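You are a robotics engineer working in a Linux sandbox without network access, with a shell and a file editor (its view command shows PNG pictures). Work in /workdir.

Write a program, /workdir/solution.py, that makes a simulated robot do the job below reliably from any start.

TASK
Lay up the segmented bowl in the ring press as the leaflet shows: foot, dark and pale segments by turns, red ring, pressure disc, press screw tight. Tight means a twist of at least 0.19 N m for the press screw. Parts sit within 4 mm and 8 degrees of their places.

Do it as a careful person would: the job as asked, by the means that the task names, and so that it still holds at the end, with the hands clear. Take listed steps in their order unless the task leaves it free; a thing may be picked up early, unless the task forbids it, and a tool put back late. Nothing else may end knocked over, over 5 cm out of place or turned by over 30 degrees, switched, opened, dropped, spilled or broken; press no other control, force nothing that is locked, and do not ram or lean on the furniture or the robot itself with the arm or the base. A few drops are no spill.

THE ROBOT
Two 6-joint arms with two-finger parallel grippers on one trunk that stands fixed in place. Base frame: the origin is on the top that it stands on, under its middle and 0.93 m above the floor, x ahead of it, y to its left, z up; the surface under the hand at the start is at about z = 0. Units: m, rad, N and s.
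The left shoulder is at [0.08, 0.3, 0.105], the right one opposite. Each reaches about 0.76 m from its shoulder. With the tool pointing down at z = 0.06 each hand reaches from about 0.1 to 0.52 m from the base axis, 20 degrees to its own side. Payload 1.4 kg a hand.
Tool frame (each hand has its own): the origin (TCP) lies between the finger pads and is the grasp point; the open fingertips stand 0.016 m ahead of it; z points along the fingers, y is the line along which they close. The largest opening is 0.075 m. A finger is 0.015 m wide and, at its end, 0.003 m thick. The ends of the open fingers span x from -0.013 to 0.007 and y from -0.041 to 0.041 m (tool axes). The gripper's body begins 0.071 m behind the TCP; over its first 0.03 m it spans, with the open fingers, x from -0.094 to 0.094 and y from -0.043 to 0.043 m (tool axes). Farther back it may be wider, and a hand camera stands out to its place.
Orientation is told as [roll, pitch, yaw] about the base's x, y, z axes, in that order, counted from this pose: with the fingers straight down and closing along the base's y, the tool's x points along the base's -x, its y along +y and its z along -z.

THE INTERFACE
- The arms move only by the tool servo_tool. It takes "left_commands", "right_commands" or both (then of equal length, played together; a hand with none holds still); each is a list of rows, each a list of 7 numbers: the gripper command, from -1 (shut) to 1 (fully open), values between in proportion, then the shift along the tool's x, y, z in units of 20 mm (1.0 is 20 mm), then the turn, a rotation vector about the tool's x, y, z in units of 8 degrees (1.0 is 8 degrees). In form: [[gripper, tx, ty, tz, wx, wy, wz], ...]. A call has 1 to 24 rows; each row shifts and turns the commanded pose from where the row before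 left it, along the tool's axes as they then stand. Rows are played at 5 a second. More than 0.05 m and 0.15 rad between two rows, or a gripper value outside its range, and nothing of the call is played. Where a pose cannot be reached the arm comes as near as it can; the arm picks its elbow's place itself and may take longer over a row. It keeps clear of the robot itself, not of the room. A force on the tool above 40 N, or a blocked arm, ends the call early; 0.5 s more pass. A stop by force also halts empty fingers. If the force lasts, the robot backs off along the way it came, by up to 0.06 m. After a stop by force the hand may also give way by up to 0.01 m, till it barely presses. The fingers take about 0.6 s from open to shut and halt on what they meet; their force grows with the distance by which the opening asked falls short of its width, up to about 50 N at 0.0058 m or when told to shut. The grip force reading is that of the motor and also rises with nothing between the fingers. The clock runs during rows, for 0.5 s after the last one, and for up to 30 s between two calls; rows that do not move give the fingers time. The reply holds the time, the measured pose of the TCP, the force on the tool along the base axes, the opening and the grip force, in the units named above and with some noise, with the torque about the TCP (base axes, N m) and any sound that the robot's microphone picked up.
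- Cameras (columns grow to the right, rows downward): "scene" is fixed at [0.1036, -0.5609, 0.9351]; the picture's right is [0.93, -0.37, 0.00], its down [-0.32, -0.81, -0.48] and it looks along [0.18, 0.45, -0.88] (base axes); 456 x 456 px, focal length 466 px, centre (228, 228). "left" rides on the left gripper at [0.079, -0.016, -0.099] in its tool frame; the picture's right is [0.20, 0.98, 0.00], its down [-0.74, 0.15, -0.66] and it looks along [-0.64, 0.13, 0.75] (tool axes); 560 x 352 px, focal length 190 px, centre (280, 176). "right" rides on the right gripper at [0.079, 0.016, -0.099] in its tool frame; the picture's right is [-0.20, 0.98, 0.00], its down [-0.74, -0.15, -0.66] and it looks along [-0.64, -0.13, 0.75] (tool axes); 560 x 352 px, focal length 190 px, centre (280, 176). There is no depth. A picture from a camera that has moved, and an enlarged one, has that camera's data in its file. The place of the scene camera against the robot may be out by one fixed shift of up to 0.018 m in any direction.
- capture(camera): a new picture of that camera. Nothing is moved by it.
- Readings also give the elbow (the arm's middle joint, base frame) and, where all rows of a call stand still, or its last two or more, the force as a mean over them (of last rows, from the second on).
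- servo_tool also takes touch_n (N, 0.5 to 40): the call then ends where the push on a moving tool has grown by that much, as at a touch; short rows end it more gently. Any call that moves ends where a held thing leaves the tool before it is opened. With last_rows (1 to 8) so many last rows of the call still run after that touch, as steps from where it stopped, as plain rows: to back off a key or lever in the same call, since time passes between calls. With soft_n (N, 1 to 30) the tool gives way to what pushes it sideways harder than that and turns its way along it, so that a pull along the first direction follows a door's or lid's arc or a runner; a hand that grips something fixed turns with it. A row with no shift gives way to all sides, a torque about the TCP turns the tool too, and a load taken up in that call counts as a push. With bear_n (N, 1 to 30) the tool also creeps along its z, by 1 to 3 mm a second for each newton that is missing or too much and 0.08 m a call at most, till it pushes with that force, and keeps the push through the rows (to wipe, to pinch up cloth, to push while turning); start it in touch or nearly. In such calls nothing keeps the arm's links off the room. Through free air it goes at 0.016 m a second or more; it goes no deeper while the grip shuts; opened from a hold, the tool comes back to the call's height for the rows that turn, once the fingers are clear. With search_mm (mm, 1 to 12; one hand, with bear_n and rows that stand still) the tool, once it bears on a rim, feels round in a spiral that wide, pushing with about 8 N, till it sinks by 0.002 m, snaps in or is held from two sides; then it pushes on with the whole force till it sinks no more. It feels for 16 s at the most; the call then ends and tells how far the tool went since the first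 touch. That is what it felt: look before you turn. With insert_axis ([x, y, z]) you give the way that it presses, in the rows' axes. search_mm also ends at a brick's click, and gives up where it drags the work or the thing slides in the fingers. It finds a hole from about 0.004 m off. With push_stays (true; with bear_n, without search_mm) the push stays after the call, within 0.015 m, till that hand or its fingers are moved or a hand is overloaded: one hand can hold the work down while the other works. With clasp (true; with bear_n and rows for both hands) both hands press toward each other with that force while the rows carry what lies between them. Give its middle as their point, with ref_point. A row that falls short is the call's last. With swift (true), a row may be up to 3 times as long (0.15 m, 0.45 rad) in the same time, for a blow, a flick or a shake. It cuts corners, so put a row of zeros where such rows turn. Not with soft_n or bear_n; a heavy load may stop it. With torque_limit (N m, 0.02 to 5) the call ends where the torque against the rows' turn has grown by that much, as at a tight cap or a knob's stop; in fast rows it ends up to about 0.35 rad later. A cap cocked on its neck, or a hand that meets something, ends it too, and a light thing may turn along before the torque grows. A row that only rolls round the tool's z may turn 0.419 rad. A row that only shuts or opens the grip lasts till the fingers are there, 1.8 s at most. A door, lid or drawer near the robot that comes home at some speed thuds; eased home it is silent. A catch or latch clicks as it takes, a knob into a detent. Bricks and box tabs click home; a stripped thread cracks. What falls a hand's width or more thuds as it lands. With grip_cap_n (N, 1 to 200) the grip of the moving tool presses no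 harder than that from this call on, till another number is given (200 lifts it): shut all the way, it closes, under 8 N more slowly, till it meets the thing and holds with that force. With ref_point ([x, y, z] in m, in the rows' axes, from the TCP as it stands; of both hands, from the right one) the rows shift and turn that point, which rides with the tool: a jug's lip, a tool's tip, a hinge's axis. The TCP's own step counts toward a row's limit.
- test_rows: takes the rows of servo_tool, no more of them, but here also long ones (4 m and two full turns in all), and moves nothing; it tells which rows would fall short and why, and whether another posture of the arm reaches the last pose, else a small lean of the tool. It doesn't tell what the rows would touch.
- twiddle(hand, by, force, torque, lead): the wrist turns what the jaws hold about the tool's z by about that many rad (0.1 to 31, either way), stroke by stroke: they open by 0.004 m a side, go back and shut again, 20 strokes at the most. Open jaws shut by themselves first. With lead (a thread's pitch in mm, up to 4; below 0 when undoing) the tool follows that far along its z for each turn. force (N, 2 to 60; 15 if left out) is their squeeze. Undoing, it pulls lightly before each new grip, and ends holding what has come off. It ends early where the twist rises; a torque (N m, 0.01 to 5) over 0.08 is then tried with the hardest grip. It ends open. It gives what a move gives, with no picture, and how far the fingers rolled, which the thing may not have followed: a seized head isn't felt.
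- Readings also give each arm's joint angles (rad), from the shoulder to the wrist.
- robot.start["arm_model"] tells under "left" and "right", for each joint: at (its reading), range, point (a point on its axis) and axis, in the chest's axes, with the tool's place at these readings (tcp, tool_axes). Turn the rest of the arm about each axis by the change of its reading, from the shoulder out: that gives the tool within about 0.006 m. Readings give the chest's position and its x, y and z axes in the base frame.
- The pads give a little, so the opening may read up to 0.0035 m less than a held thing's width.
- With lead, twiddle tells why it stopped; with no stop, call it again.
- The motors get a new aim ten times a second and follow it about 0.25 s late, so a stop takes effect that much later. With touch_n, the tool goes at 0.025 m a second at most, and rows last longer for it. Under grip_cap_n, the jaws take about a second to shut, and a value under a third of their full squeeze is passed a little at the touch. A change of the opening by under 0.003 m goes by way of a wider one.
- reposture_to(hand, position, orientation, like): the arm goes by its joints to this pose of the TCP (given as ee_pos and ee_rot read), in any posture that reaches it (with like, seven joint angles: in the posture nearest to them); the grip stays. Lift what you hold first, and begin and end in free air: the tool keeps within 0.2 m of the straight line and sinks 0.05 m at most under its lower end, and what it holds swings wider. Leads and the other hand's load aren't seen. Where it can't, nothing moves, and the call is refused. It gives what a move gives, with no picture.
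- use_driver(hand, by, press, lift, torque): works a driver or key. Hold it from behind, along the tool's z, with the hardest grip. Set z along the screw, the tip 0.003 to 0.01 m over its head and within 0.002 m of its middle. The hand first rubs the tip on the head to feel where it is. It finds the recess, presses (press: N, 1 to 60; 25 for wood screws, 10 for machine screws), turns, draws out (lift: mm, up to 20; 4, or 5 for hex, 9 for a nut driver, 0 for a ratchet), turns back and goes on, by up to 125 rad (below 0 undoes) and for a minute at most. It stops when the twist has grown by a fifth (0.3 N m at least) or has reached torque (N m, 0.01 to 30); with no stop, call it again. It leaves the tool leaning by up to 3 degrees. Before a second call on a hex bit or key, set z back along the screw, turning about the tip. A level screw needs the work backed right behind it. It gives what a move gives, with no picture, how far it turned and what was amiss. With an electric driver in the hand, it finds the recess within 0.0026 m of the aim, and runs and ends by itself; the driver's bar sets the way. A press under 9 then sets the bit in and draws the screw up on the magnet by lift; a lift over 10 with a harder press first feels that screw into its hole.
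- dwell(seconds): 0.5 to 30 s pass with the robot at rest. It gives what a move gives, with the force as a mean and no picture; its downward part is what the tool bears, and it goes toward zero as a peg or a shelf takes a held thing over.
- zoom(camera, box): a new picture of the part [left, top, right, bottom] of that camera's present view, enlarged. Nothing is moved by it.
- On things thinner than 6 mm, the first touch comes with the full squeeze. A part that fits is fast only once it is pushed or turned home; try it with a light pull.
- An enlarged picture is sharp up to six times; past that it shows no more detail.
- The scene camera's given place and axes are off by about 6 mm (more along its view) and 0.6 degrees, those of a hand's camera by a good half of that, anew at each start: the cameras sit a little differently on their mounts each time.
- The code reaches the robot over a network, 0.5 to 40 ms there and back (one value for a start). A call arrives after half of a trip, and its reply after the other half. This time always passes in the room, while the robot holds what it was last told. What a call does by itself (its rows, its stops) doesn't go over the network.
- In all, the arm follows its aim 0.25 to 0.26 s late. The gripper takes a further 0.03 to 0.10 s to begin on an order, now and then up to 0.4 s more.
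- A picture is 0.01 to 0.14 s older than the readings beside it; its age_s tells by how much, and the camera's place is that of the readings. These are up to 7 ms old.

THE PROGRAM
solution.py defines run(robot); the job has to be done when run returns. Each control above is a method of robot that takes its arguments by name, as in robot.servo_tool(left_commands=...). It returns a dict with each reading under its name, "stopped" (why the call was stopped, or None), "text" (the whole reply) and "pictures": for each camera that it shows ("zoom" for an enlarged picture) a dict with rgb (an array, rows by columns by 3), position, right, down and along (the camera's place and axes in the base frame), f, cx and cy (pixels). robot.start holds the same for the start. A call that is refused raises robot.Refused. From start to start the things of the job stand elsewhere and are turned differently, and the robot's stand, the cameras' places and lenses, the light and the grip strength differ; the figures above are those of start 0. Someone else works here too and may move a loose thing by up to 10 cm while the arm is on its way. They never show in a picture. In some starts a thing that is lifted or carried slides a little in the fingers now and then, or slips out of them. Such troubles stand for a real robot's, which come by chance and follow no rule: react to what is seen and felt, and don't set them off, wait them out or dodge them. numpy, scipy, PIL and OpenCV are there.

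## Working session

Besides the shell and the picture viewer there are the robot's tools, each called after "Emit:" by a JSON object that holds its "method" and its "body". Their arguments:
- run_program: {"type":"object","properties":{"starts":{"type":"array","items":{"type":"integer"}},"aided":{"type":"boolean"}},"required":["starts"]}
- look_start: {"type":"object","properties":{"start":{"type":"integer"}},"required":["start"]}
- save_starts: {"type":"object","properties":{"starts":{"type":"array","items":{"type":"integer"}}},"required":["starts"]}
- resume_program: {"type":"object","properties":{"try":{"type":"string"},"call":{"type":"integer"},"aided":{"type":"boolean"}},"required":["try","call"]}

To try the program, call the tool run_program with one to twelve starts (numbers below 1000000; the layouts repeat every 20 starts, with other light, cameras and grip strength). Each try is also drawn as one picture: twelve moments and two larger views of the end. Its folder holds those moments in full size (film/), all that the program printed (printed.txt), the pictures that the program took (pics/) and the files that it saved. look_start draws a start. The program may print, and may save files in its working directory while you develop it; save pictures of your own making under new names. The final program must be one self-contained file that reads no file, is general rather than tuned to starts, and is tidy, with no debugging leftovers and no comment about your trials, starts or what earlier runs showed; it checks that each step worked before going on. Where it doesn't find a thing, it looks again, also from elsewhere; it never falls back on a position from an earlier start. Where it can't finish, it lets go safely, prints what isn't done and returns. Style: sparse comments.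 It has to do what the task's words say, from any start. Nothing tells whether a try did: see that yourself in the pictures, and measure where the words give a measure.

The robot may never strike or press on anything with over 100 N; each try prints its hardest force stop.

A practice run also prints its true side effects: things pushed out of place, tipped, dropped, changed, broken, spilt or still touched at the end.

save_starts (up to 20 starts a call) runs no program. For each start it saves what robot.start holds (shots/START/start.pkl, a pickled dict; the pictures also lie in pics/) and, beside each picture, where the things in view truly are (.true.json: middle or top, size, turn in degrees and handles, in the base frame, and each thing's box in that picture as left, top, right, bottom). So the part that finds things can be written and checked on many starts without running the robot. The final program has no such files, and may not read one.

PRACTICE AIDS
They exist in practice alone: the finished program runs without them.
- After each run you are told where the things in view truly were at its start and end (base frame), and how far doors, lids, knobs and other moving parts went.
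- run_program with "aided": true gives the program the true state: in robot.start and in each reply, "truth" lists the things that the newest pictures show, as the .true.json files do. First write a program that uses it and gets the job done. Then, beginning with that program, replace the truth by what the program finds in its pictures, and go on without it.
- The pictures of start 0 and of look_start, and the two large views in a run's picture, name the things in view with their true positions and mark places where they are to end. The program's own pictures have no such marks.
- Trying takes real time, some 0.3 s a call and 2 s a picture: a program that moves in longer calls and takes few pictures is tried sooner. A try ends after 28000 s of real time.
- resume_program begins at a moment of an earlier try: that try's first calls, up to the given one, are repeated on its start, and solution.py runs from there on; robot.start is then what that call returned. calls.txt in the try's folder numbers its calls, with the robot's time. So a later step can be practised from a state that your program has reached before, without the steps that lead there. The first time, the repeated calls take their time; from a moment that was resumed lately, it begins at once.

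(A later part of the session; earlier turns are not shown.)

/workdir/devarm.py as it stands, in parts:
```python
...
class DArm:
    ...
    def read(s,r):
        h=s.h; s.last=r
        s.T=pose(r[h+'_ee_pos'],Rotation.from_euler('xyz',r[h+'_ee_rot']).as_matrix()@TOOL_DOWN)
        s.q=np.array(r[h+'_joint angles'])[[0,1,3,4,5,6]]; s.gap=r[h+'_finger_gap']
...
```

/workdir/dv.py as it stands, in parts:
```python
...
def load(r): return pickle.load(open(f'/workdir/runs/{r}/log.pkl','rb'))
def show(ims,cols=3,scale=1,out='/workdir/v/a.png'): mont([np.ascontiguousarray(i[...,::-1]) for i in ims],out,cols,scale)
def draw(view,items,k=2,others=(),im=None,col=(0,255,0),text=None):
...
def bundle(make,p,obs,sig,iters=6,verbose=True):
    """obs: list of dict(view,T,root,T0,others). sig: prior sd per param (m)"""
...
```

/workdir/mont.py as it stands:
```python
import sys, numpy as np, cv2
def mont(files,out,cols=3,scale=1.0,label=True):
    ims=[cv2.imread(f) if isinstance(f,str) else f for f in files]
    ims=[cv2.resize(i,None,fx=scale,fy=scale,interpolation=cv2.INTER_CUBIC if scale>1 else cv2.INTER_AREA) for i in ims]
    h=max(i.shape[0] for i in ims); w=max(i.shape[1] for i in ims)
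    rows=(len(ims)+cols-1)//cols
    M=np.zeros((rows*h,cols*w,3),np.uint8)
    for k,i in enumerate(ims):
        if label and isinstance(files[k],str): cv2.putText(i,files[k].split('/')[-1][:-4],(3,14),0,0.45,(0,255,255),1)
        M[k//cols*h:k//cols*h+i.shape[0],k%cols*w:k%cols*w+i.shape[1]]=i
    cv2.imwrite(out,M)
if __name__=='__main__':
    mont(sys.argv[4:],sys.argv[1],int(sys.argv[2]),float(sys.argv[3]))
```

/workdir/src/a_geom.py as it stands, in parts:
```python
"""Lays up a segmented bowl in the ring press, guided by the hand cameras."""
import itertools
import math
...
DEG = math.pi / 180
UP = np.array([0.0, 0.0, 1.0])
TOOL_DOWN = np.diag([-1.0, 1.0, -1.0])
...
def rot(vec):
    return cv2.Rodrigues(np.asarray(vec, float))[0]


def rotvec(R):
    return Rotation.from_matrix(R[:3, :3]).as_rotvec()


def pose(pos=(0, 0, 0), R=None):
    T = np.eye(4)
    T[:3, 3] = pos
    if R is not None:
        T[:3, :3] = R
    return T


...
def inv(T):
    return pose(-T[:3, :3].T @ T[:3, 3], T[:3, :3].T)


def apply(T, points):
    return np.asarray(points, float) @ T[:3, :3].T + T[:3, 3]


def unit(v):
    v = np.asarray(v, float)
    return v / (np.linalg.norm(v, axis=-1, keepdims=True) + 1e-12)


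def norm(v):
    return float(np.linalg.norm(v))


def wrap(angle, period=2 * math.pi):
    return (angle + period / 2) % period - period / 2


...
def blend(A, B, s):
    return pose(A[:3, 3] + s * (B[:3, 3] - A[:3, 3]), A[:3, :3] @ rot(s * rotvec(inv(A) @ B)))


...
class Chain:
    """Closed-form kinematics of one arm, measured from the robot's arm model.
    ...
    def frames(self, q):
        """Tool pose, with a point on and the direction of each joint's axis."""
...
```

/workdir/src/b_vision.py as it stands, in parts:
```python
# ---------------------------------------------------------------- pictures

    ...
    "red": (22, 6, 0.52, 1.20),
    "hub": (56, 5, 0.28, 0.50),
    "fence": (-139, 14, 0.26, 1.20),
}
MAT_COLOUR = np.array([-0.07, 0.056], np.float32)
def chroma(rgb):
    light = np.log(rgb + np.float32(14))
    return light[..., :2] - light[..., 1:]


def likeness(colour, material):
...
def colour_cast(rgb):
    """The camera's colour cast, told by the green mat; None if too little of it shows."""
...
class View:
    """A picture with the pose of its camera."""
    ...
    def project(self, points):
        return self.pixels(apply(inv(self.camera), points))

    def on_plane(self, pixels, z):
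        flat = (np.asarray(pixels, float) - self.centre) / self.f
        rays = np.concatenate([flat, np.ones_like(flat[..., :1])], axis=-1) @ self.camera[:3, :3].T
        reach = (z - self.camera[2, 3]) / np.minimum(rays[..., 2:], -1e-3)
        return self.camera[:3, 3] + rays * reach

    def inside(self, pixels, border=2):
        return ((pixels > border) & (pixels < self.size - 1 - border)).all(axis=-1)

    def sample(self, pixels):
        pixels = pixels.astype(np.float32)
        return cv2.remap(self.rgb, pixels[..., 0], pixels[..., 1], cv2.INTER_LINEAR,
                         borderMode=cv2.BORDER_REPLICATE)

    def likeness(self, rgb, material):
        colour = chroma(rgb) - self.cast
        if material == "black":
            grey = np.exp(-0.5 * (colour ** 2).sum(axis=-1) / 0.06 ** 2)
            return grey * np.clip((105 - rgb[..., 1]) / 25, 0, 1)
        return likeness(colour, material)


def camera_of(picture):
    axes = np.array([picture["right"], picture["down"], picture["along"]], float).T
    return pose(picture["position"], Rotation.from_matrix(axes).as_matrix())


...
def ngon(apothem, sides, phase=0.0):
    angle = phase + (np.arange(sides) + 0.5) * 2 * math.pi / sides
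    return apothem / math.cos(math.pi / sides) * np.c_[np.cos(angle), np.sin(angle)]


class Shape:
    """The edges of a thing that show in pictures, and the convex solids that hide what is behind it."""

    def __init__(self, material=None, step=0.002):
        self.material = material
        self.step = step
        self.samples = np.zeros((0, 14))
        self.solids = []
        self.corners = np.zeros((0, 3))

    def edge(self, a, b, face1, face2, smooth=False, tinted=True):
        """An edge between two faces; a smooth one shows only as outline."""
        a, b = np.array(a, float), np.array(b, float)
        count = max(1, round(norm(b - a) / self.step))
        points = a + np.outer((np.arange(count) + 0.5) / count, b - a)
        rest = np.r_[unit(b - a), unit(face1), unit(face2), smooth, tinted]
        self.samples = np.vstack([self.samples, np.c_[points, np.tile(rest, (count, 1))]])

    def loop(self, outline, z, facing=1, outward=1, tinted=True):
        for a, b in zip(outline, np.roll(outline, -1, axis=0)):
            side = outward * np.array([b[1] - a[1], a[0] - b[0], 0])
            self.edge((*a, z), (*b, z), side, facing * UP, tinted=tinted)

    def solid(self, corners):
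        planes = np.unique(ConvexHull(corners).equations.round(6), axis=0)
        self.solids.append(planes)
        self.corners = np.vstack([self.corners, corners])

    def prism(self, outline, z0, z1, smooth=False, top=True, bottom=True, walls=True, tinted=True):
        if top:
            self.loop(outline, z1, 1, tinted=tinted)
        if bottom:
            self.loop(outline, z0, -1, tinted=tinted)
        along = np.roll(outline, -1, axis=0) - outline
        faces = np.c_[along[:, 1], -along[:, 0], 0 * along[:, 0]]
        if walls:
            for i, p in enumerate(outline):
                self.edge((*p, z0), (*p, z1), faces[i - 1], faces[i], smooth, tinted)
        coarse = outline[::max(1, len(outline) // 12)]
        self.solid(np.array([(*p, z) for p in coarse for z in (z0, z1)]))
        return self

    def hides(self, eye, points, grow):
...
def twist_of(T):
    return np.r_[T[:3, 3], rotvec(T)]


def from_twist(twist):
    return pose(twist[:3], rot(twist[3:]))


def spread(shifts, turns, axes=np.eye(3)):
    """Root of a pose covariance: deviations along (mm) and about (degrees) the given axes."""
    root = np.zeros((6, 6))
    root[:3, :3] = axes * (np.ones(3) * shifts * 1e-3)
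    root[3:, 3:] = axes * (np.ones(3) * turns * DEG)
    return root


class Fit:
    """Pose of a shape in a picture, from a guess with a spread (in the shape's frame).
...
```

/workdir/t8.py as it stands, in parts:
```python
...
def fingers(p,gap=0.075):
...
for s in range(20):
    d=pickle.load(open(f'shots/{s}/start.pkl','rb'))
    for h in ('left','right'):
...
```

View /workdir/v/a.png

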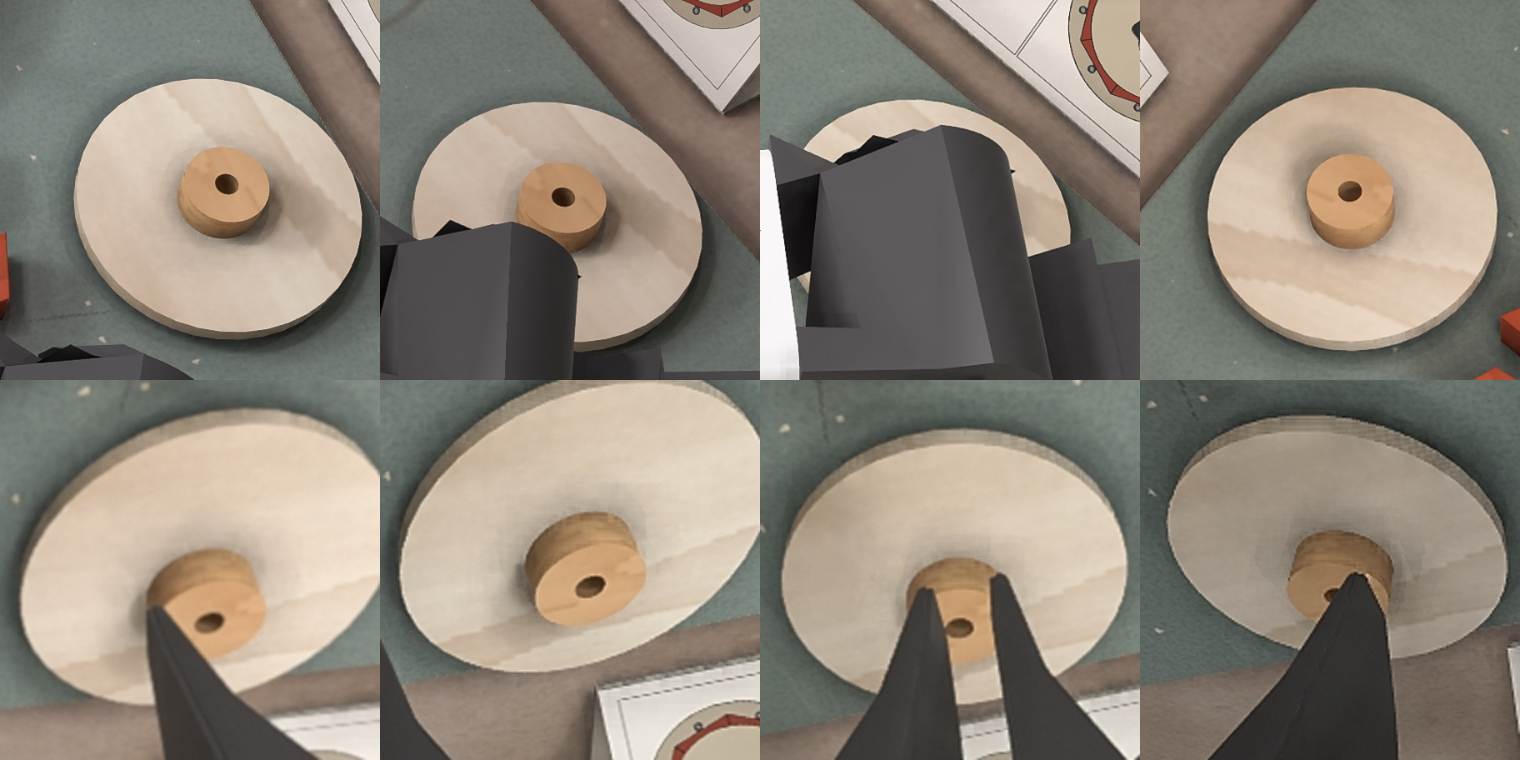

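```bash
cd /workdir; cat > t14.py <<'EOF'
from dv import *
def disc(p):
    s=Shape('hub',0.003)
    s.prism(ngon(p['R'],48),-0.034,-0.034+p['t'],smooth=True,tinted=False,walls=False)
    s.prism(ngon(p['hr'],24),-0.034+p['t'],-0.034+p['H'],smooth=True,tinted=False,walls=False)
    s.loop(ngon(p['ho'],12),-0.034+p['H'],outward=-1,tinted=False)
    return s
def foot(p):
    s=Shape('foot',0.002)
    s.prism(ngon(p['a'],8),-p['t'],0)
    s.loop(ngon(p['ho'],24),0,outward=-1,tinted=False)
    return s
def block(p):
    s=Shape('hub',0.003)
    s.prism(ngon(p['a'],4),-p['t'],0,tinted=False)
    s.loop(ngon(p['ho'],12),0,outward=-1,tinted=False)
    return s
def blob(v,P,mat,r):
    m=(v.likeness(v.rgb,mat)>0.4).astype(np.uint8); m=cv2.morphologyEx(m,cv2.MORPH_CLOSE,np.ones((3,3))); n,lab,st,ce=cv2.connectedComponentsWithStats(m)
    c=[(st[i,4],v.on_plane(ce[i],P[2])) for i in range(1,n) if norm(v.on_plane(ce[i],P[2])-P)<r and st[i,4]>60]
    return max(c,key=lambda c:c[0])[1] if c else None
def views(s):
    out=[]
    for r in ('006','007'):
        try: L=load(r+'_start%d'%s)['log']
        except: continue
        for e in L:
            if e['tag'] in('survey','screwz','scenez'):
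                c=colour_cast(e['pic']['rgb'])
                if c is not None: out.append((View(e['pic'],camera_of(e['pic']),c),e))
    return out
ims=[]
VV={s:views(s) for s in (0,1,3,16,6)}
for make,p,sig,off,mat,yaws,mats in ((disc,dict(R=.068,t=.010,hr=.02,H=.034,ho=.0052),dict(R=0),(0.49,-0.21,0.04),'foot',[0],0),(foot,dict(a=.0285,t=.012,ho=.0095),dict(a=0),(0.42,0.155,0.024),'foot',[0,15,30],0),(block,dict(a=.02,t=.05,ho=.005),dict(a=0),(0.49,0.26,0.045),'hub',[0,10,-10],0)):
    obs=[]; sh=make(p)
    for s in VV:
        P=np.array(off)+[0,{0:0,1:0,3:-.1,6:-.2,16:0}[s]-0.01,0]
        for v,e in VV[s]:
            if not v.inside(v.project(P),50) or norm(v.camera[:3,3]-P)/v.f>0.0011: continue
            c=blob(v,P,mat,0.05)
            if c is None: continue
            c[2]={disc:0.046,foot:0.024,block:0.062}[make]
            f=max((Fit(v,sh,pose(c,rot([0,0,y*DEG])),spread(5,4),reaches=(16,8,5,3)) for y in yaws),key=lambda f:f.score)
            if f.cover>0.55: obs.append(dict(view=v,T=f.T,T0=f.T,root=spread(10,5),s=s))
    print(len(obs))
    if not obs: continue
    for k in range(2): p=bundle(make,p,obs,sig,6)
    print(np.median([o['T'][:3,3] for o in obs if o['s'] in (0,1,16)],0)*1000)
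    obs.sort(key=lambda o:-o['view'].f/norm(o['view'].camera[:3,3]-o['T'][:3,3]))
    for o in obs[:2]:
        im=draw(o['view'],[(make(p),o['T'])],2); u,w=(o['view'].project(apply(o['T'],[0,0,-.01]))*2).astype(int)
        ims.append(np.pad(im,((190,190),(190,190),(0,0)))[w:w+380,u:u+380])
show(ims,3,0.8)
EOF
python t14.py
```

```text
0
9
score 0.752 t=11.47(0.10) ho=9.30(0.04)
score 0.752 t=11.47(0.10) ho=9.30(0.04)
[413.44 145.46  22.9 ]
14
score 0.658 t=50.57(0.25) ho=5.54(0.05)
score 0.658 t=50.58(0.25) ho=5.54(0.05)
[497.19 249.65  63.82]
```

View /workdir/v/a.png

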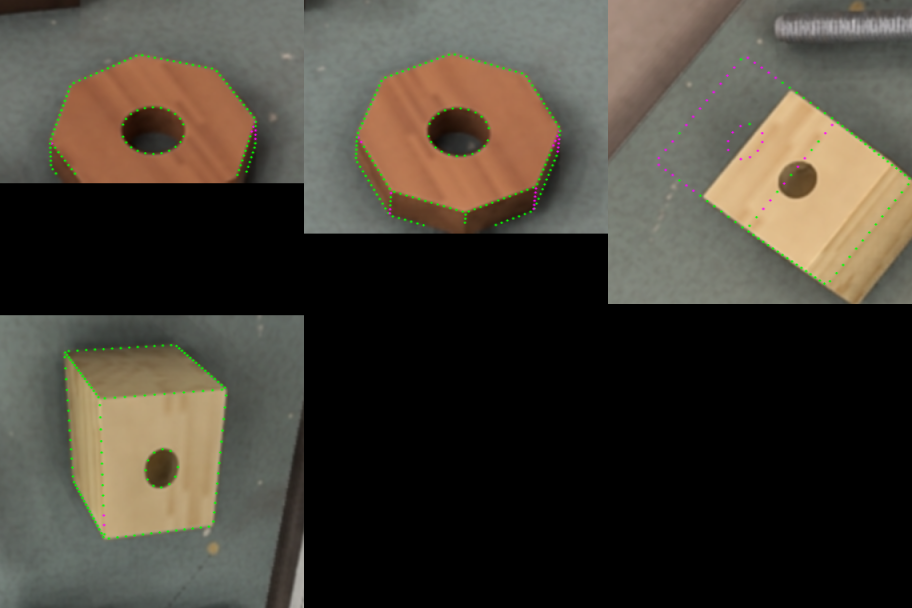

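```bash
cd /workdir; cat > t15.py <<'EOF'
src=open('t14.py').read().split("ims=[]")[0]; exec(src)
MATERIALS['hub']=(52,7,0.33,0.62)
VV={s:views(s) for s in (0,1,3,16,6)}
ims=[]
def stats(name,X):
    X=np.vstack(X); print(name,'sat',np.percentile(np.hypot(*X.T),[1,10,50,90,99]),'hue',np.percentile(np.arctan2(X[:,1],X[:,0])/DEG,[1,10,50,90,99]))
def px(v,pts):
    m=np.zeros(v.rgb.shape[:2],np.uint8); cv2.fillConvexPoly(m,cv2.convexHull(v.project(pts).round().astype(np.int32)),1); m=cv2.erode(m,np.ones((5,5)))
    c=chroma(v.rgb[m>0])-v.cast; return c[np.hypot(*c.T)>0.06]
for make,p,sig,off,mat,yaws,mats in ((disc,dict(R=.068,t=.010,hr=.02,H=.034,ho=.0052),dict(R=0),(0.49,-0.21,0.04),'hub',[0],0),(block,dict(a=.02,t=.05,ho=.005),dict(a=0),(0.49,0.26,0.045),'hub',[0,10,-10],0)):
    obs=[]; sh=make(p)
    for s in VV:
        P=np.array(off)+[0,{0:0,1:0,3:-.1,6:-.2,16:0}[s]-0.01,0]
        for v,e in VV[s]:
            if not v.inside(v.project(P),50) or norm(v.camera[:3,3]-P)/v.f>0.0018: continue
            c=blob(v,P,mat,0.05)
            if c is None: continue
            c[2]={disc:0.046,foot:0.024,block:0.062}[make]
            f=max((Fit(v,sh,pose(c,rot([0,0,y*DEG])),spread(5,4),reaches=(16,8,5,3)) for y in yaws),key=lambda f:f.score)
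            if f.cover>0.65: obs.append(dict(view=v,T=f.T,T0=f.T,root=spread(10,5),s=s))
    print(len(obs))
    if not obs: continue
    for k in range(2): p=bundle(make,p,obs,sig,6)
    print(np.median([o['T'][:3,3] for o in obs if o['s'] in (0,1,16)],0)*1000)
    if make is disc:
        stats('hub',[px(o['view'],apply(o['T'],[(*q,z) for q in ngon(.02,12) for z in (0,-.022)])) for o in obs])
        stats('plate',[px(o['view'],apply(o['T'],[(*(q+c),-.024) for q in ngon(.012,12)])) for o in obs for c in ngon(.048,8)])
    else: stats('block',[px(o['view'],apply(o['T'],sh.corners)) for o in obs])
    obs.sort(key=lambda o:-o['view'].f/norm(o['view'].camera[:3,3]-o['T'][:3,3]))
    for o in obs[:3] if make is disc else []:
        ims.append(cv2.resize(draw(o['view'],[(make(p),o['T'])],2),(500,500)))
show(ims,3,0.8)
EOF
python t15.py
```

```text
7
score 0.555 t=8.46(0.08) hr=19.55(0.03) H=30.51(0.13) ho=5.27(0.07)
score 0.558 t=8.46(0.08) hr=19.67(0.03) H=29.94(0.13) ho=5.17(0.08)
[ 493.1  -221.06   53.93]
hub sat [0.13 0.3  0.36 0.41 0.58] hue [47.29 50.25 52.4  54.31 56.85]
plate sat [0.11 0.11 0.13 0.16 0.17] hue [47.24 49.22 53.72 59.53 62.24]
0
```

View /workdir/v/a.png

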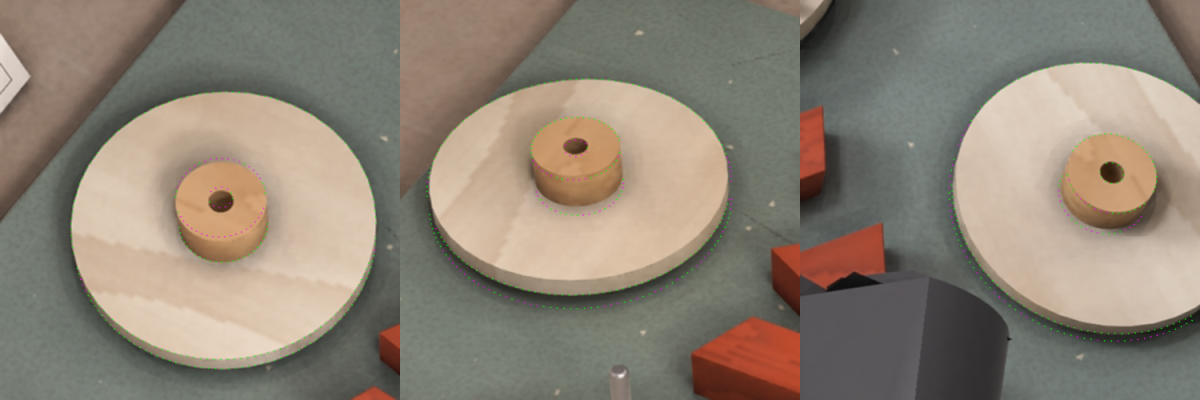

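```bash
cd /workdir; ls runs/007_start0 runs/007_start0/pics | head -24; head -12 runs/007_start0/calls.txt | cut -c1-150; df -h . | tail -1; du -sh runs/007_start0; cat > t16.py <<'EOF'
from dv import *
ims=[]
OFF={2:.1,19:.1,3:-.1,14:-.1,18:-.1,5:-.2,6:-.2}
for s in (0,5,9,13,17,19):
    d=pickle.load(open(f'shots/{s}/start.pkl','rb')); p=d['pictures']['scene']; v=View(p,camera_of(p),np.zeros(2))
    X,Y=np.meshgrid(np.arange(0.8,-0.1,-0.002),np.arange(0.7,-0.8,-0.002),indexing='ij')
    im=v.sample(v.project(np.stack([X,Y,0*X+0.006],-1))).astype(np.uint8)
    for x in np.arange(0,0.81,0.1): cv2.line(im,(0,int((0.8-x)/.002)),(750,int((0.8-x)/.002)),(255,255,0),1)
    for y in np.arange(-0.7,0.71,0.1): cv2.line(im,(int((0.7-y)/.002),0),(int((0.7-y)/.002),8),(255,255,0),1)
    cv2.putText(im,str(s),(5,440),0,.7,(255,0,0),2); ims.append(im)
show(ims,2,1)
EOF
python t16.py
```

```text
runs/007_start0:
calls.txt
film
film.png
log.pkl
pics
printed.txt
solution.py

runs/007_start0/pics:
000_left.json
000_left.png
000_right.json
000_right.png
000_scene.json
000_scene.png
007_left.json
007_left.png
008_zoom.json
008_zoom.png
010_left.json
010_left.png
011_zoom.json
011_zoom.png
1 0.9 s servo_tool
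2 2.4 s servo_tool
3 3.5 s servo_tool
4 4.8 s servo_tool
5 6.3 s servo_tool
6 6.3 s capture
7 6.3 s zoom
8 7.5 s servo_tool
9 7.5 s capture
10 7.5 s zoom
11 9.5 s servo_tool
12 9.5 s capture
/dev/vda        252G  2.0G   80G   3% /
56M	runs/007_start0
```

View /workdir/v/a.png

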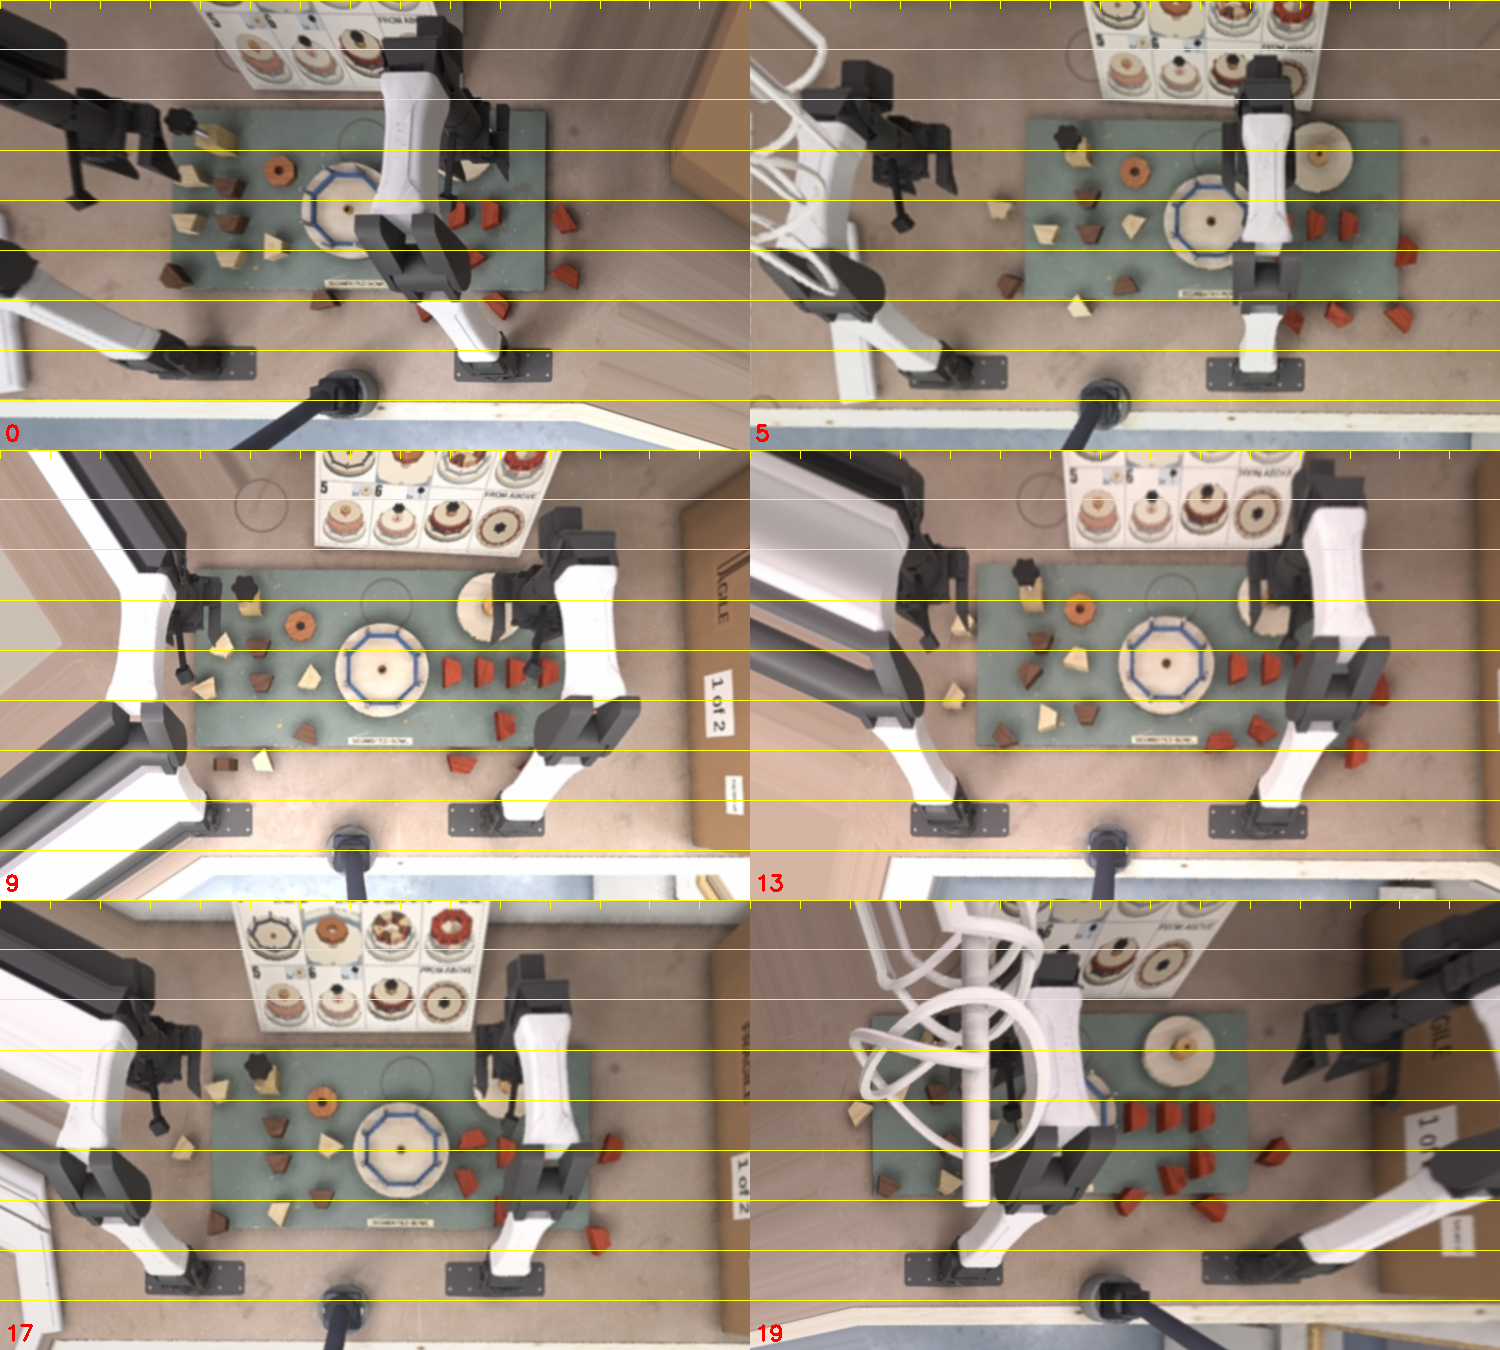

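```bash
cd /workdir; python - <<'EOF'
s=open('src/b_vision.py').read()
s=s.replace('''    "hub": (56, 5, 0.28, 0.50),
''','''    "hub": (53, 4, 0.30, 0.58),
''')
s=s.replace('''        colour = chroma(rgb) - self.cast
        if material == "black":
            grey = np.exp(-0.5 * (colour ** 2).sum(axis=-1) / 0.06 ** 2)
            return grey * np.clip((105 - rgb[..., 1]) / 25, 0, 1)
        return likeness(colour, material)
''','''        colour = chroma(rgb) - self.cast
        if material == "black":
            grey = np.exp(-0.5 * (colour ** 2).sum(axis=-1) / 0.06 ** 2)
            return grey * np.clip((105 - rgb[..., 1]) / 25, 0, 1)
        if material == "mat":
            return np.exp(-0.5 * ((colour - MAT_COLOUR) ** 2).sum(axis=-1) / 0.04 ** 2)
        return likeness(colour, material)
''')
s=s.replace('''        coarse = outline[::max(1, len(outline) // 12)]
        self.solid(np.array([(*p, z) for p in coarse for z in (z0, z1)]))
        return self
''','''        self.solid(slab(outline[::max(1, len(outline) // 12)], z0, z1))
        return self
''')
s=s.replace('''class Shape:
''','''def slab(outline, z0, z1):
    return np.array([(*p, z) for p in outline for z in (z0, z1)])


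def box(*ranges):
    return np.array(list(itertools.product(*ranges)), float)


class Shape:
''')
s=s.replace('''        self.corners = np.vstack([self.corners, corners])
''','''        self.corners = np.vstack([self.corners, corners])
        return self
''')
open('src/b_vision.py','w').write(s)
EOF
cat > src/c_things.py <<'EOF'
# ---------------------------------------------------------------- the things

MAT_TOP = 0.012
PRESS_TOP = 0.042
COURSE = 0.025
FOOT_THICK = 0.012
PLATE, HUB = 0.010, 0.024
SCREW_LENGTH = 0.108
TIP = 0.0143
OPEN = 0.075


def press_shape():
    """Origin in the middle of the base's top, x toward a flat of the fence."""
    shape = Shape("fence", 0.003)
    shape.prism(ngon(0.09156, 32, 0.096), -0.018, 0, bottom=False, walls=False, tinted=False)
    inner, crest, outer = ngon(0.0625, 8), ngon(0.064, 8), ngon(0.0698, 8)
    shape.loop(outer, 0.0068)
    for i in range(8):
        out = np.r_[unit(outer[i] + outer[i - 1]), 0]
        for line, z, faces in ((outer, 0, (out, -UP)), (inner, 0, (-out, -UP)),
                               (inner, 0.005, (-out, UP - out)), (crest, 0.0068, (UP, UP - out))):
            shape.edge((*line[i - 1], z), (*line[i], z), *faces)
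        shape.solid(np.array([(*line[j], z) for j in (i - 1, i) for line, z in
                              ((inner, 0), (inner, 0.005), (crest, 0.0068), (outer, 0.0068), (outer, 0))]))
        pin = unit(outer[i]) * 0.0784
        shape.prism(ngon(0.004, 16) + pin, 0, 0.030, smooth=True, top=False, bottom=False, tinted=False)
        shape.loop(ngon(0.0035, 8) + pin, 0.0312, tinted=False)
    shape.prism(ngon(0.0089, 16), 0, 0.0048, smooth=True, tinted=False)
    shape.loop(ngon(0.00535, 16), 0.0048, outward=-1, tinted=False)
    return shape


def segment_shape(material, inner, outer):
    """Origin in the middle, y outward."""
    k, half = math.tan(22.5 * DEG), (outer - inner) / 2
    outline = np.array([(-inner * k, -half), (inner * k, -half), (outer * k, half), (-outer * k, half)])
    return Shape(material).prism(outline, -COURSE / 2, COURSE / 2)


def bored_shape(material, outline, height, bore):
    shape = Shape(material).prism(outline, -height / 2, height / 2)
    shape.loop(ngon(bore, 16), height / 2, outward=-1, tinted=False)
    return shape


def disc_shape():
    """Origin in the middle of the hub."""
    shape = Shape("hub", 0.004).prism(ngon(0.020, 24), -HUB / 2, HUB / 2, smooth=True)
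    shape.loop(ngon(0.0053, 12), HUB / 2, outward=-1, tinted=False)
    shape.prism(ngon(0.0678, 48), -HUB / 2 - PLATE, -HUB / 2, bottom=False, walls=False, tinted=False)
    return shape


def screw_shape():
    """Origin in the middle of the knob, z from the tip to the knob, x toward a lobe."""
    angle = np.arange(72) * 5 * DEG
    star = (0.0218 + 0.0027 * np.cos(6 * angle))[:, None] * np.c_[np.cos(angle), np.sin(angle)]
    shape = Shape("black").prism(star, -0.007, 0.007, smooth=True)
    shape.prism(ngon(0.011, 16), -0.019, -0.007, smooth=True, top=False)
    shape.step = 0.004
    shape.prism(ngon(0.0042, 16), 0.007 - SCREW_LENGTH, -0.019, smooth=True, top=False, tinted=False)
    return shape


@functools.cache
def hand_shape(gap_mm):
    """Fingers, gripper body, wrist and camera in the tool frame."""
    shape = Shape("black", 0.0015)
    sections = [(TIP, -0.0064, 0.0061, 0.0026), (-0.0153, -0.0275, 0.0083, 0.0062),
                (-0.040, -0.045, 0.0094, 0.0154), (-0.071, -0.067, 0.011, 0.034)]
    for side in (1, -1):
        pad, out = np.array([0, side * gap_mm / 2000, 0]), np.array([0.0, side, 0])
        rings = [box((back, front), (0, side * thick), (z,)) + pad for z, back, front, thick in sections]
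        for low, high in zip(rings, rings[1:]):
            shape.solid(np.vstack([low, high]))
        shape.edge(rings[0][2], rings[0][0], -out, UP)
        shape.edge(rings[0][0], pad + (-0.0379, 0, -0.03), -out, (-0.8, 0, 0.6))
        shape.edge(rings[0][3], rings[1][3], (1, 0, 0), out + 0.3 * UP)
        shape.edge(rings[1][3], rings[2][3], (1, 0, 0), out + (-0.3, 0, 0.8))
    return shape


@functools.cache
def hand_bulk(gap_mm):
    shape = Shape()
    shape.solids, shape.corners = list(hand_shape(gap_mm).solids), hand_shape(gap_mm).corners
    shape.solid(box((-0.094, 0.094), (-0.043, 0.043), (-0.101, -0.071)))
    shape.solid(box((-0.09, 0.0), (-0.045, 0.045), (-0.22, -0.101)))
    shape.solid(box((0.06, 0.105), (-0.04, 0.04), (-0.135, -0.09)))
    return shape


def grip_from_above(top, depth, yaw, pitch):
    """Tool pose whose fingers reach `depth` below the height `top`, centred on the z axis."""
    R = rot((0, 0, yaw)) @ rot((0, -pitch, 0)) @ TOOL_DOWN
    front = np.array([(0.0061, 0, TIP), (0.0083, 0, -0.0153)]) @ R.T
    back = np.array([(-0.0064, 0, TIP), (-0.0379, 0, -0.03)]) @ R.T
    level = min(front[0, 2], back[0, 2]) + depth
    middle = sum(a + (b - a) * (level - a[2]) / (b[2] - a[2]) for a, b in (front, back)) / 2
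    return pose(top * UP - middle, R)


class Grip:
    """A way to hold a part: the tool's pose in the part's frame, the width held, and how awkward it is."""

    def __init__(self, G, width, cost):
        self.G, self.width, self.cost = G, width, cost


def grips_from_above(top, depth, width, yaws, pitches):
    return [Grip(grip_from_above(top, depth, yaw * DEG, pitch * DEG), width, ((pitch - 8) / 22) ** 2)
            for yaw in yaws for pitch in pitches]


class Kind:
    """A kind of part: its shape, the ways it may lie and the ways to hold it.

    `lying` lists rotations from upright with the height of what the part then rests on.
    """

    def __init__(self, name, shape, count, period, lying, grips=(), two_sided=False):
        self.name, self.shape, self.count, self.period = name, shape, count, period * DEG
        self.grips, self.two_sided = list(grips), two_sided
        self.body = shape.corners[:24]
        self.rotations = np.array([R for R, _ in lying])
        self.heights = np.array([ground - (shape.corners @ R[2]).min() for R, ground in lying])
        self.tilts = np.arccos(np.clip(self.rotations[:, 2, 2], -1, 1))


def headings(R, ground, span, step):
    return [(rot((0, 0, yaw * DEG)) @ R, ground) for yaw in range(0, span, step)]


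def flat_or_tilted(period):
    lying = headings(np.eye(3), MAT_TOP, period, 15)
    for tilt, way in itertools.product((18, 36), range(0, period, 45)):
        axis = np.array([math.cos(way * DEG), math.sin(way * DEG), 0])
        lying += headings(rot(axis * tilt * DEG), 0.002, 360, 15)
    return lying


def segment_kind(name, count, inner, outer, depth):
    lying = flat_or_tilted(360)
    for way in (0, 112.5):
        lying += headings(rot((-90 * DEG, 0, 0)) @ rot((0, 0, way * DEG)), MAT_TOP / 2, 360, 15)
    grips = grips_from_above(COURSE / 2, depth, outer - inner, (0, 180), (-8, 0, 8, 16, 24, 32))
    return Kind(name, segment_shape(name, inner, outer), count, 360, lying, grips, two_sided=True)


def screw_kind():
    lying = headings(np.eye(3), MAT_TOP + 0.002, 60, 15)
    for roll in (0, 30):
        lying += headings(rot((0, 79 * DEG, 0)) @ rot((0, 0, roll * DEG)), MAT_TOP, 360, 15)
    return Kind("screw", screw_shape(), 1, 60, lying)


PRESS = press_shape()
WALNUT = segment_kind("walnut", 4, 0.029, 0.062, 0.009)
MAPLE = segment_kind("maple", 4, 0.029, 0.062, 0.009)
RED = segment_kind("red", 8, 0.042, 0.074, 0.012)
FOOT = Kind("foot", bored_shape("foot", ngon(0.0285, 8), FOOT_THICK, 0.0093), 1, 45, flat_or_tilted(45),
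            grips_from_above(FOOT_THICK / 2, 0.009, 0.057, range(0, 360, 45), (0, 8, 16, 24)), two_sided=True)
DISC = Kind("disc", disc_shape(), 1, 15, [(np.eye(3), MAT_TOP)],
            grips_from_above(HUB / 2, 0.016, 0.040, range(0, 360, 15), (8, 16, 24, 32)))
BLOCK = Kind("block", bored_shape("maple", ngon(0.020, 4), 0.050, 0.0055), 1, 90,
             headings(np.eye(3), MAT_TOP, 90, 15))
SCREW = screw_kind()
KINDS = [FOOT, WALNUT, MAPLE, RED, DISC, BLOCK, SCREW]
EOF
sed -i 's/^import itertools/import functools\nimport itertools/' src/a_geom.py
cat > src/d_arm.py <<'EOF'
# ---------------------------------------------------------------- an arm

FRICTION = np.array([0.17, 0.38, 0.40, 0.30, 0.24, 0.23]) * DEG
ERROR_SPREAD = np.r_[[2 * DEG] * 6, [0.008] * 3, [0.7 * DEG] * 3, [0.001] * 3, [0.4 * DEG] * 3]


class Trouble(Exception):
    """A step did not work out and has to be planned anew."""


class Arm:
    """One arm with its camera. Poses are true ones: the readings are corrected by an error model
    (joint zeros, stand and tool) that is fitted to sightings of the press."""

    def __init__(self, robot, side):
        self.robot, self.side = robot, side
        self.sign = 1 if side == "left" else -1
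        self.chain = Chain(robot.start["arm_model"][side], np.array(robot.start["chest position"]))
        self.read(robot.start)
        self.aim = self.q.copy()
        self.opening = self.gap
        self.lens = inv(self.chain.forward(self.q)) @ camera_of(robot.start["pictures"][side])
        self.mount = self.lens
        self.mounts, self.casts, self.sightings = [], [], []
        self.set_error(np.zeros(18))
        self.held = None

    def read(self, reply):
        R = Rotation.from_euler("xyz", reply[self.side + "_ee_rot"]).as_matrix() @ TOOL_DOWN
        self.take_pose(pose(reply[self.side + "_ee_pos"], R), np.delete(reply[self.side + "_joint angles"], 2))
        self.gap = reply[self.side + "_finger_gap"]

    def take_pose(self, T, near):
        q = self.chain.inverse(T)
        self.q = near if q is None else near + wrap(q - near)

    def set_error(self, error):
        self.error = error
        self.stand = pose(self.chain.base) @ from_twist(error[6:12]) @ pose(-self.chain.base)
        self.flange = from_twist(error[12:])
        self.local = np.eye(4)

    def forward(self, q):
        return self.local @ self.stand @ self.chain.forward(q + self.error[:6]) @ self.flange

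    def inverse(self, T):
        q = self.chain.inverse(inv(self.local @ self.stand) @ T @ inv(self.flange))
        return None if q is None else q - self.error[:6]

    def margin(self, T):
        return self.chain.margin(self.inverse(T))

    @property
    def tool(self):
        return self.forward(self.q)

    def calibrate(self, press, seen, covariance):
        """Takes in a sighting of the press (its pose in the camera's frame)."""
        noise = spread(0.4, 0.15)
        sighting = (self.q.copy(), press, seen, np.linalg.inv(covariance + noise @ noise))
        self.sightings = self.sightings[:10] + self.sightings[10:][-30:] + [sighting]
        for _ in range(2):
            self.set_error(self.error + self.error_step())
        self.local = press @ inv(self.tool @ self.mount @ seen)

    def error_step(self):
        matrix = np.diag(ERROR_SPREAD ** -2.0)
        vector = -self.error / ERROR_SPREAD ** 2
        for q, press, seen, weight in self.sightings:
            T, points, axes = self.chain.frames(q + self.error[:6])
            found = T @ self.flange @ self.mount @ seen
            slope = np.zeros((18, 6))
            slope[:6] = np.c_[np.cross(axes, found[:3, 3] - points), axes]
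            for first, frame in ((6, pose(self.chain.base)), (12, T)):
                ways = frame[:3, :3].T
                slope[first:first + 3, :3] = ways
                slope[first + 3:first + 6] = np.c_[np.cross(ways, found[:3, 3] - frame[:3, 3]), ways]
            slope = (slope.reshape(36, 3) @ found[:3, :3]).reshape(18, 6)
            miss = twist_of(inv(self.stand @ found) @ press)
            weight = weight / (1 + miss @ weight @ miss / 60)
            matrix += slope @ weight @ slope.T
            vector += slope @ weight @ miss
        return np.linalg.solve(matrix, vector)

    def look(self, at=None, zoom=3.0):
        """A picture of the hand camera, enlarged on the given points if that helps."""
        picture = None
        if at is not None:
            frame = self.robot.start["pictures"][self.side]
            full = np.array(frame["rgb"].shape[1::-1])
            local = apply(inv(self.tool @ self.mount), at)
            pixels = np.clip(local[:, :2] / np.maximum(local[:, 2:], 0.01) * frame["f"] + full / 2, 0, full)
            share = max(((np.ptp(pixels, axis=0) + 24) / full).max(), 1 / zoom)
            if share < 0.9:
                size = np.array([35, 22]) * math.ceil(share * 16)
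                corner = np.clip((pixels.min(0) + pixels.max(0) - size) / 2, 0, full - size).astype(int)
                edges = [int(v) for v in (*corner, *(corner + size))]
                picture = self.robot.zoom(camera=self.side, box=edges)["pictures"]["zoom"]
        if picture is None:
            picture = self.robot.capture(camera=self.side)["pictures"][self.side]
        self.take_pose(camera_of(picture) @ inv(self.lens), self.q)
        cast = colour_cast(picture["rgb"])
        if cast is not None:
            self.casts = self.casts[-8:] + [cast]
        cast = np.median(self.casts, axis=0) if self.casts else np.zeros(2, np.float32)
        view = View(picture, self.tool @ self.mount, cast)
        view.hand = [(hand_shape(round(self.gap * 1000)), self.tool)]
        view.number = self.robot.count + 1  # dev
        return view

    def find_fingers(self, view):
        """Measures where the camera sits on the gripper, from the outline of the open fingers."""
        (shape, tool), = view.hand
        view.hand = []
        fit = Fit(view, shape, view.camera @ inv(self.lens), spread(3, 0.3))
        if fit.cover > 0.5:
            self.mounts.append(twist_of(inv(self.lens) @ inv(fit.T) @ view.camera))
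            self.mount = self.lens @ from_twist(np.median(self.mounts, axis=0))
        view.camera = tool @ self.mount
        view.hand = [(shape, tool)]

    def play(self, aims, **options):
        """Sends the joint aims as rows. Returns why the motion was stopped, or None."""
        for first in range(0, len(aims), 24):
            poses = [self.chain.forward(q) for q in (self.aim, *aims[first:first + 24])]
            steps = np.array([twist_of(inv(a) @ b) for a, b in zip(poses, poses[1:])])
            rows = np.c_[np.full(len(steps), self.opening / OPEN * 2 - 1), steps[:, :3] / 0.02,
                         steps[:, 3:] / (8 * DEG)]
            if (np.linalg.norm(steps.reshape(-1, 2, 3), axis=2) > (0.048, 0.145)).any():
                options["swift"] = True
            reply = self.robot.servo_tool(**{self.side + "_commands": rows.tolist()}, **options)
            self.read(reply)
            self.reply = reply
            if reply["stopped"]:
                note("stopped", self.side, reply["stopped"])  # dev
                self.aim = self.q.copy()
                return reply["stopped"]
            self.aim = aims[first:first + 24][-1]
        return None

    def follow(self, path, free=True, **options):
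        """Moves through joint positions, aiming past each by what friction holds the joints back."""
        path = np.array(path)
        steps = np.diff(path, axis=0, prepend=[self.q])
        ahead, aims = np.zeros(6), []
        for q, step in zip(path, steps):
            ahead = np.clip(ahead + step / (0.15 * DEG), -1, 1)
            aims.append(q + FRICTION * ahead)
        stopped = self.play(aims, **options)
        if free:
            self.aim = self.q + np.clip(self.aim - self.q, -2 * FRICTION, 2 * FRICTION)
        return stopped

    def line(self, T, step=0.015, **options):
        """Moves the tool in a straight line, by at most `step` a row."""
        start = self.tool
        way = twist_of(inv(start) @ T)
        count = max(1, math.ceil(max(norm(way[:3]), norm(way[3:]) * 0.15) / step))
        path = [self.inverse(blend(start, T, (i + 1) / count)) for i in range(count)]
        if min(self.chain.margin(q) for q in path) < 0:
            raise Trouble("out of reach")
        return self.follow(path, **options)

    def settle(self, T, within, tries=3):
        """Corrects the tool's pose until it is within the given distances (along the base's axes)."""
        for _ in range(tries):
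            tool = self.tool
            if (abs(tool[:3, 3] - T[:3, 3]) < within).all() and norm(rotvec(inv(tool) @ T)) < 0.8 * DEG:
                return
            self.line(T, 0.004)

    def swing(self, corners, step=0.06):
        """Moves through free air by way of the given joint positions, easing in and out."""
        corners = np.array([self.q, *corners])
        lengths = []
        for a, b in zip(corners, corners[1:]):
            poses = [self.chain.forward(a + (b - a) * s) for s in np.linspace(0, 1, 5)]
            ways = np.array([twist_of(inv(u) @ v) for u, v in zip(poses, poses[1:])])
            lengths.append(4 * (np.linalg.norm(ways.reshape(-1, 2, 3), axis=2) / (step, 4 * step)).max() + 1e-6)
        marks = np.r_[0, np.cumsum(lengths)]
        count = math.ceil(marks[-1]) + 1
        speed = np.r_[0.5, np.ones(max(0, count - 2)), 0.5]
        along = np.cumsum(speed) / speed.sum() * marks[-1]
        path = np.array([np.interp(along, marks, joint) for joint in corners.T]).T
        if self.follow(path) or abs(self.q - path[-1]).max() > 4 * DEG:
            self.aim = self.q.copy()
            raise Trouble("the way is blocked")

    def grip(self, opening):
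        self.opening = min(opening, OPEN)
        self.play([self.aim])
EOF
```

```text
(no output)
```

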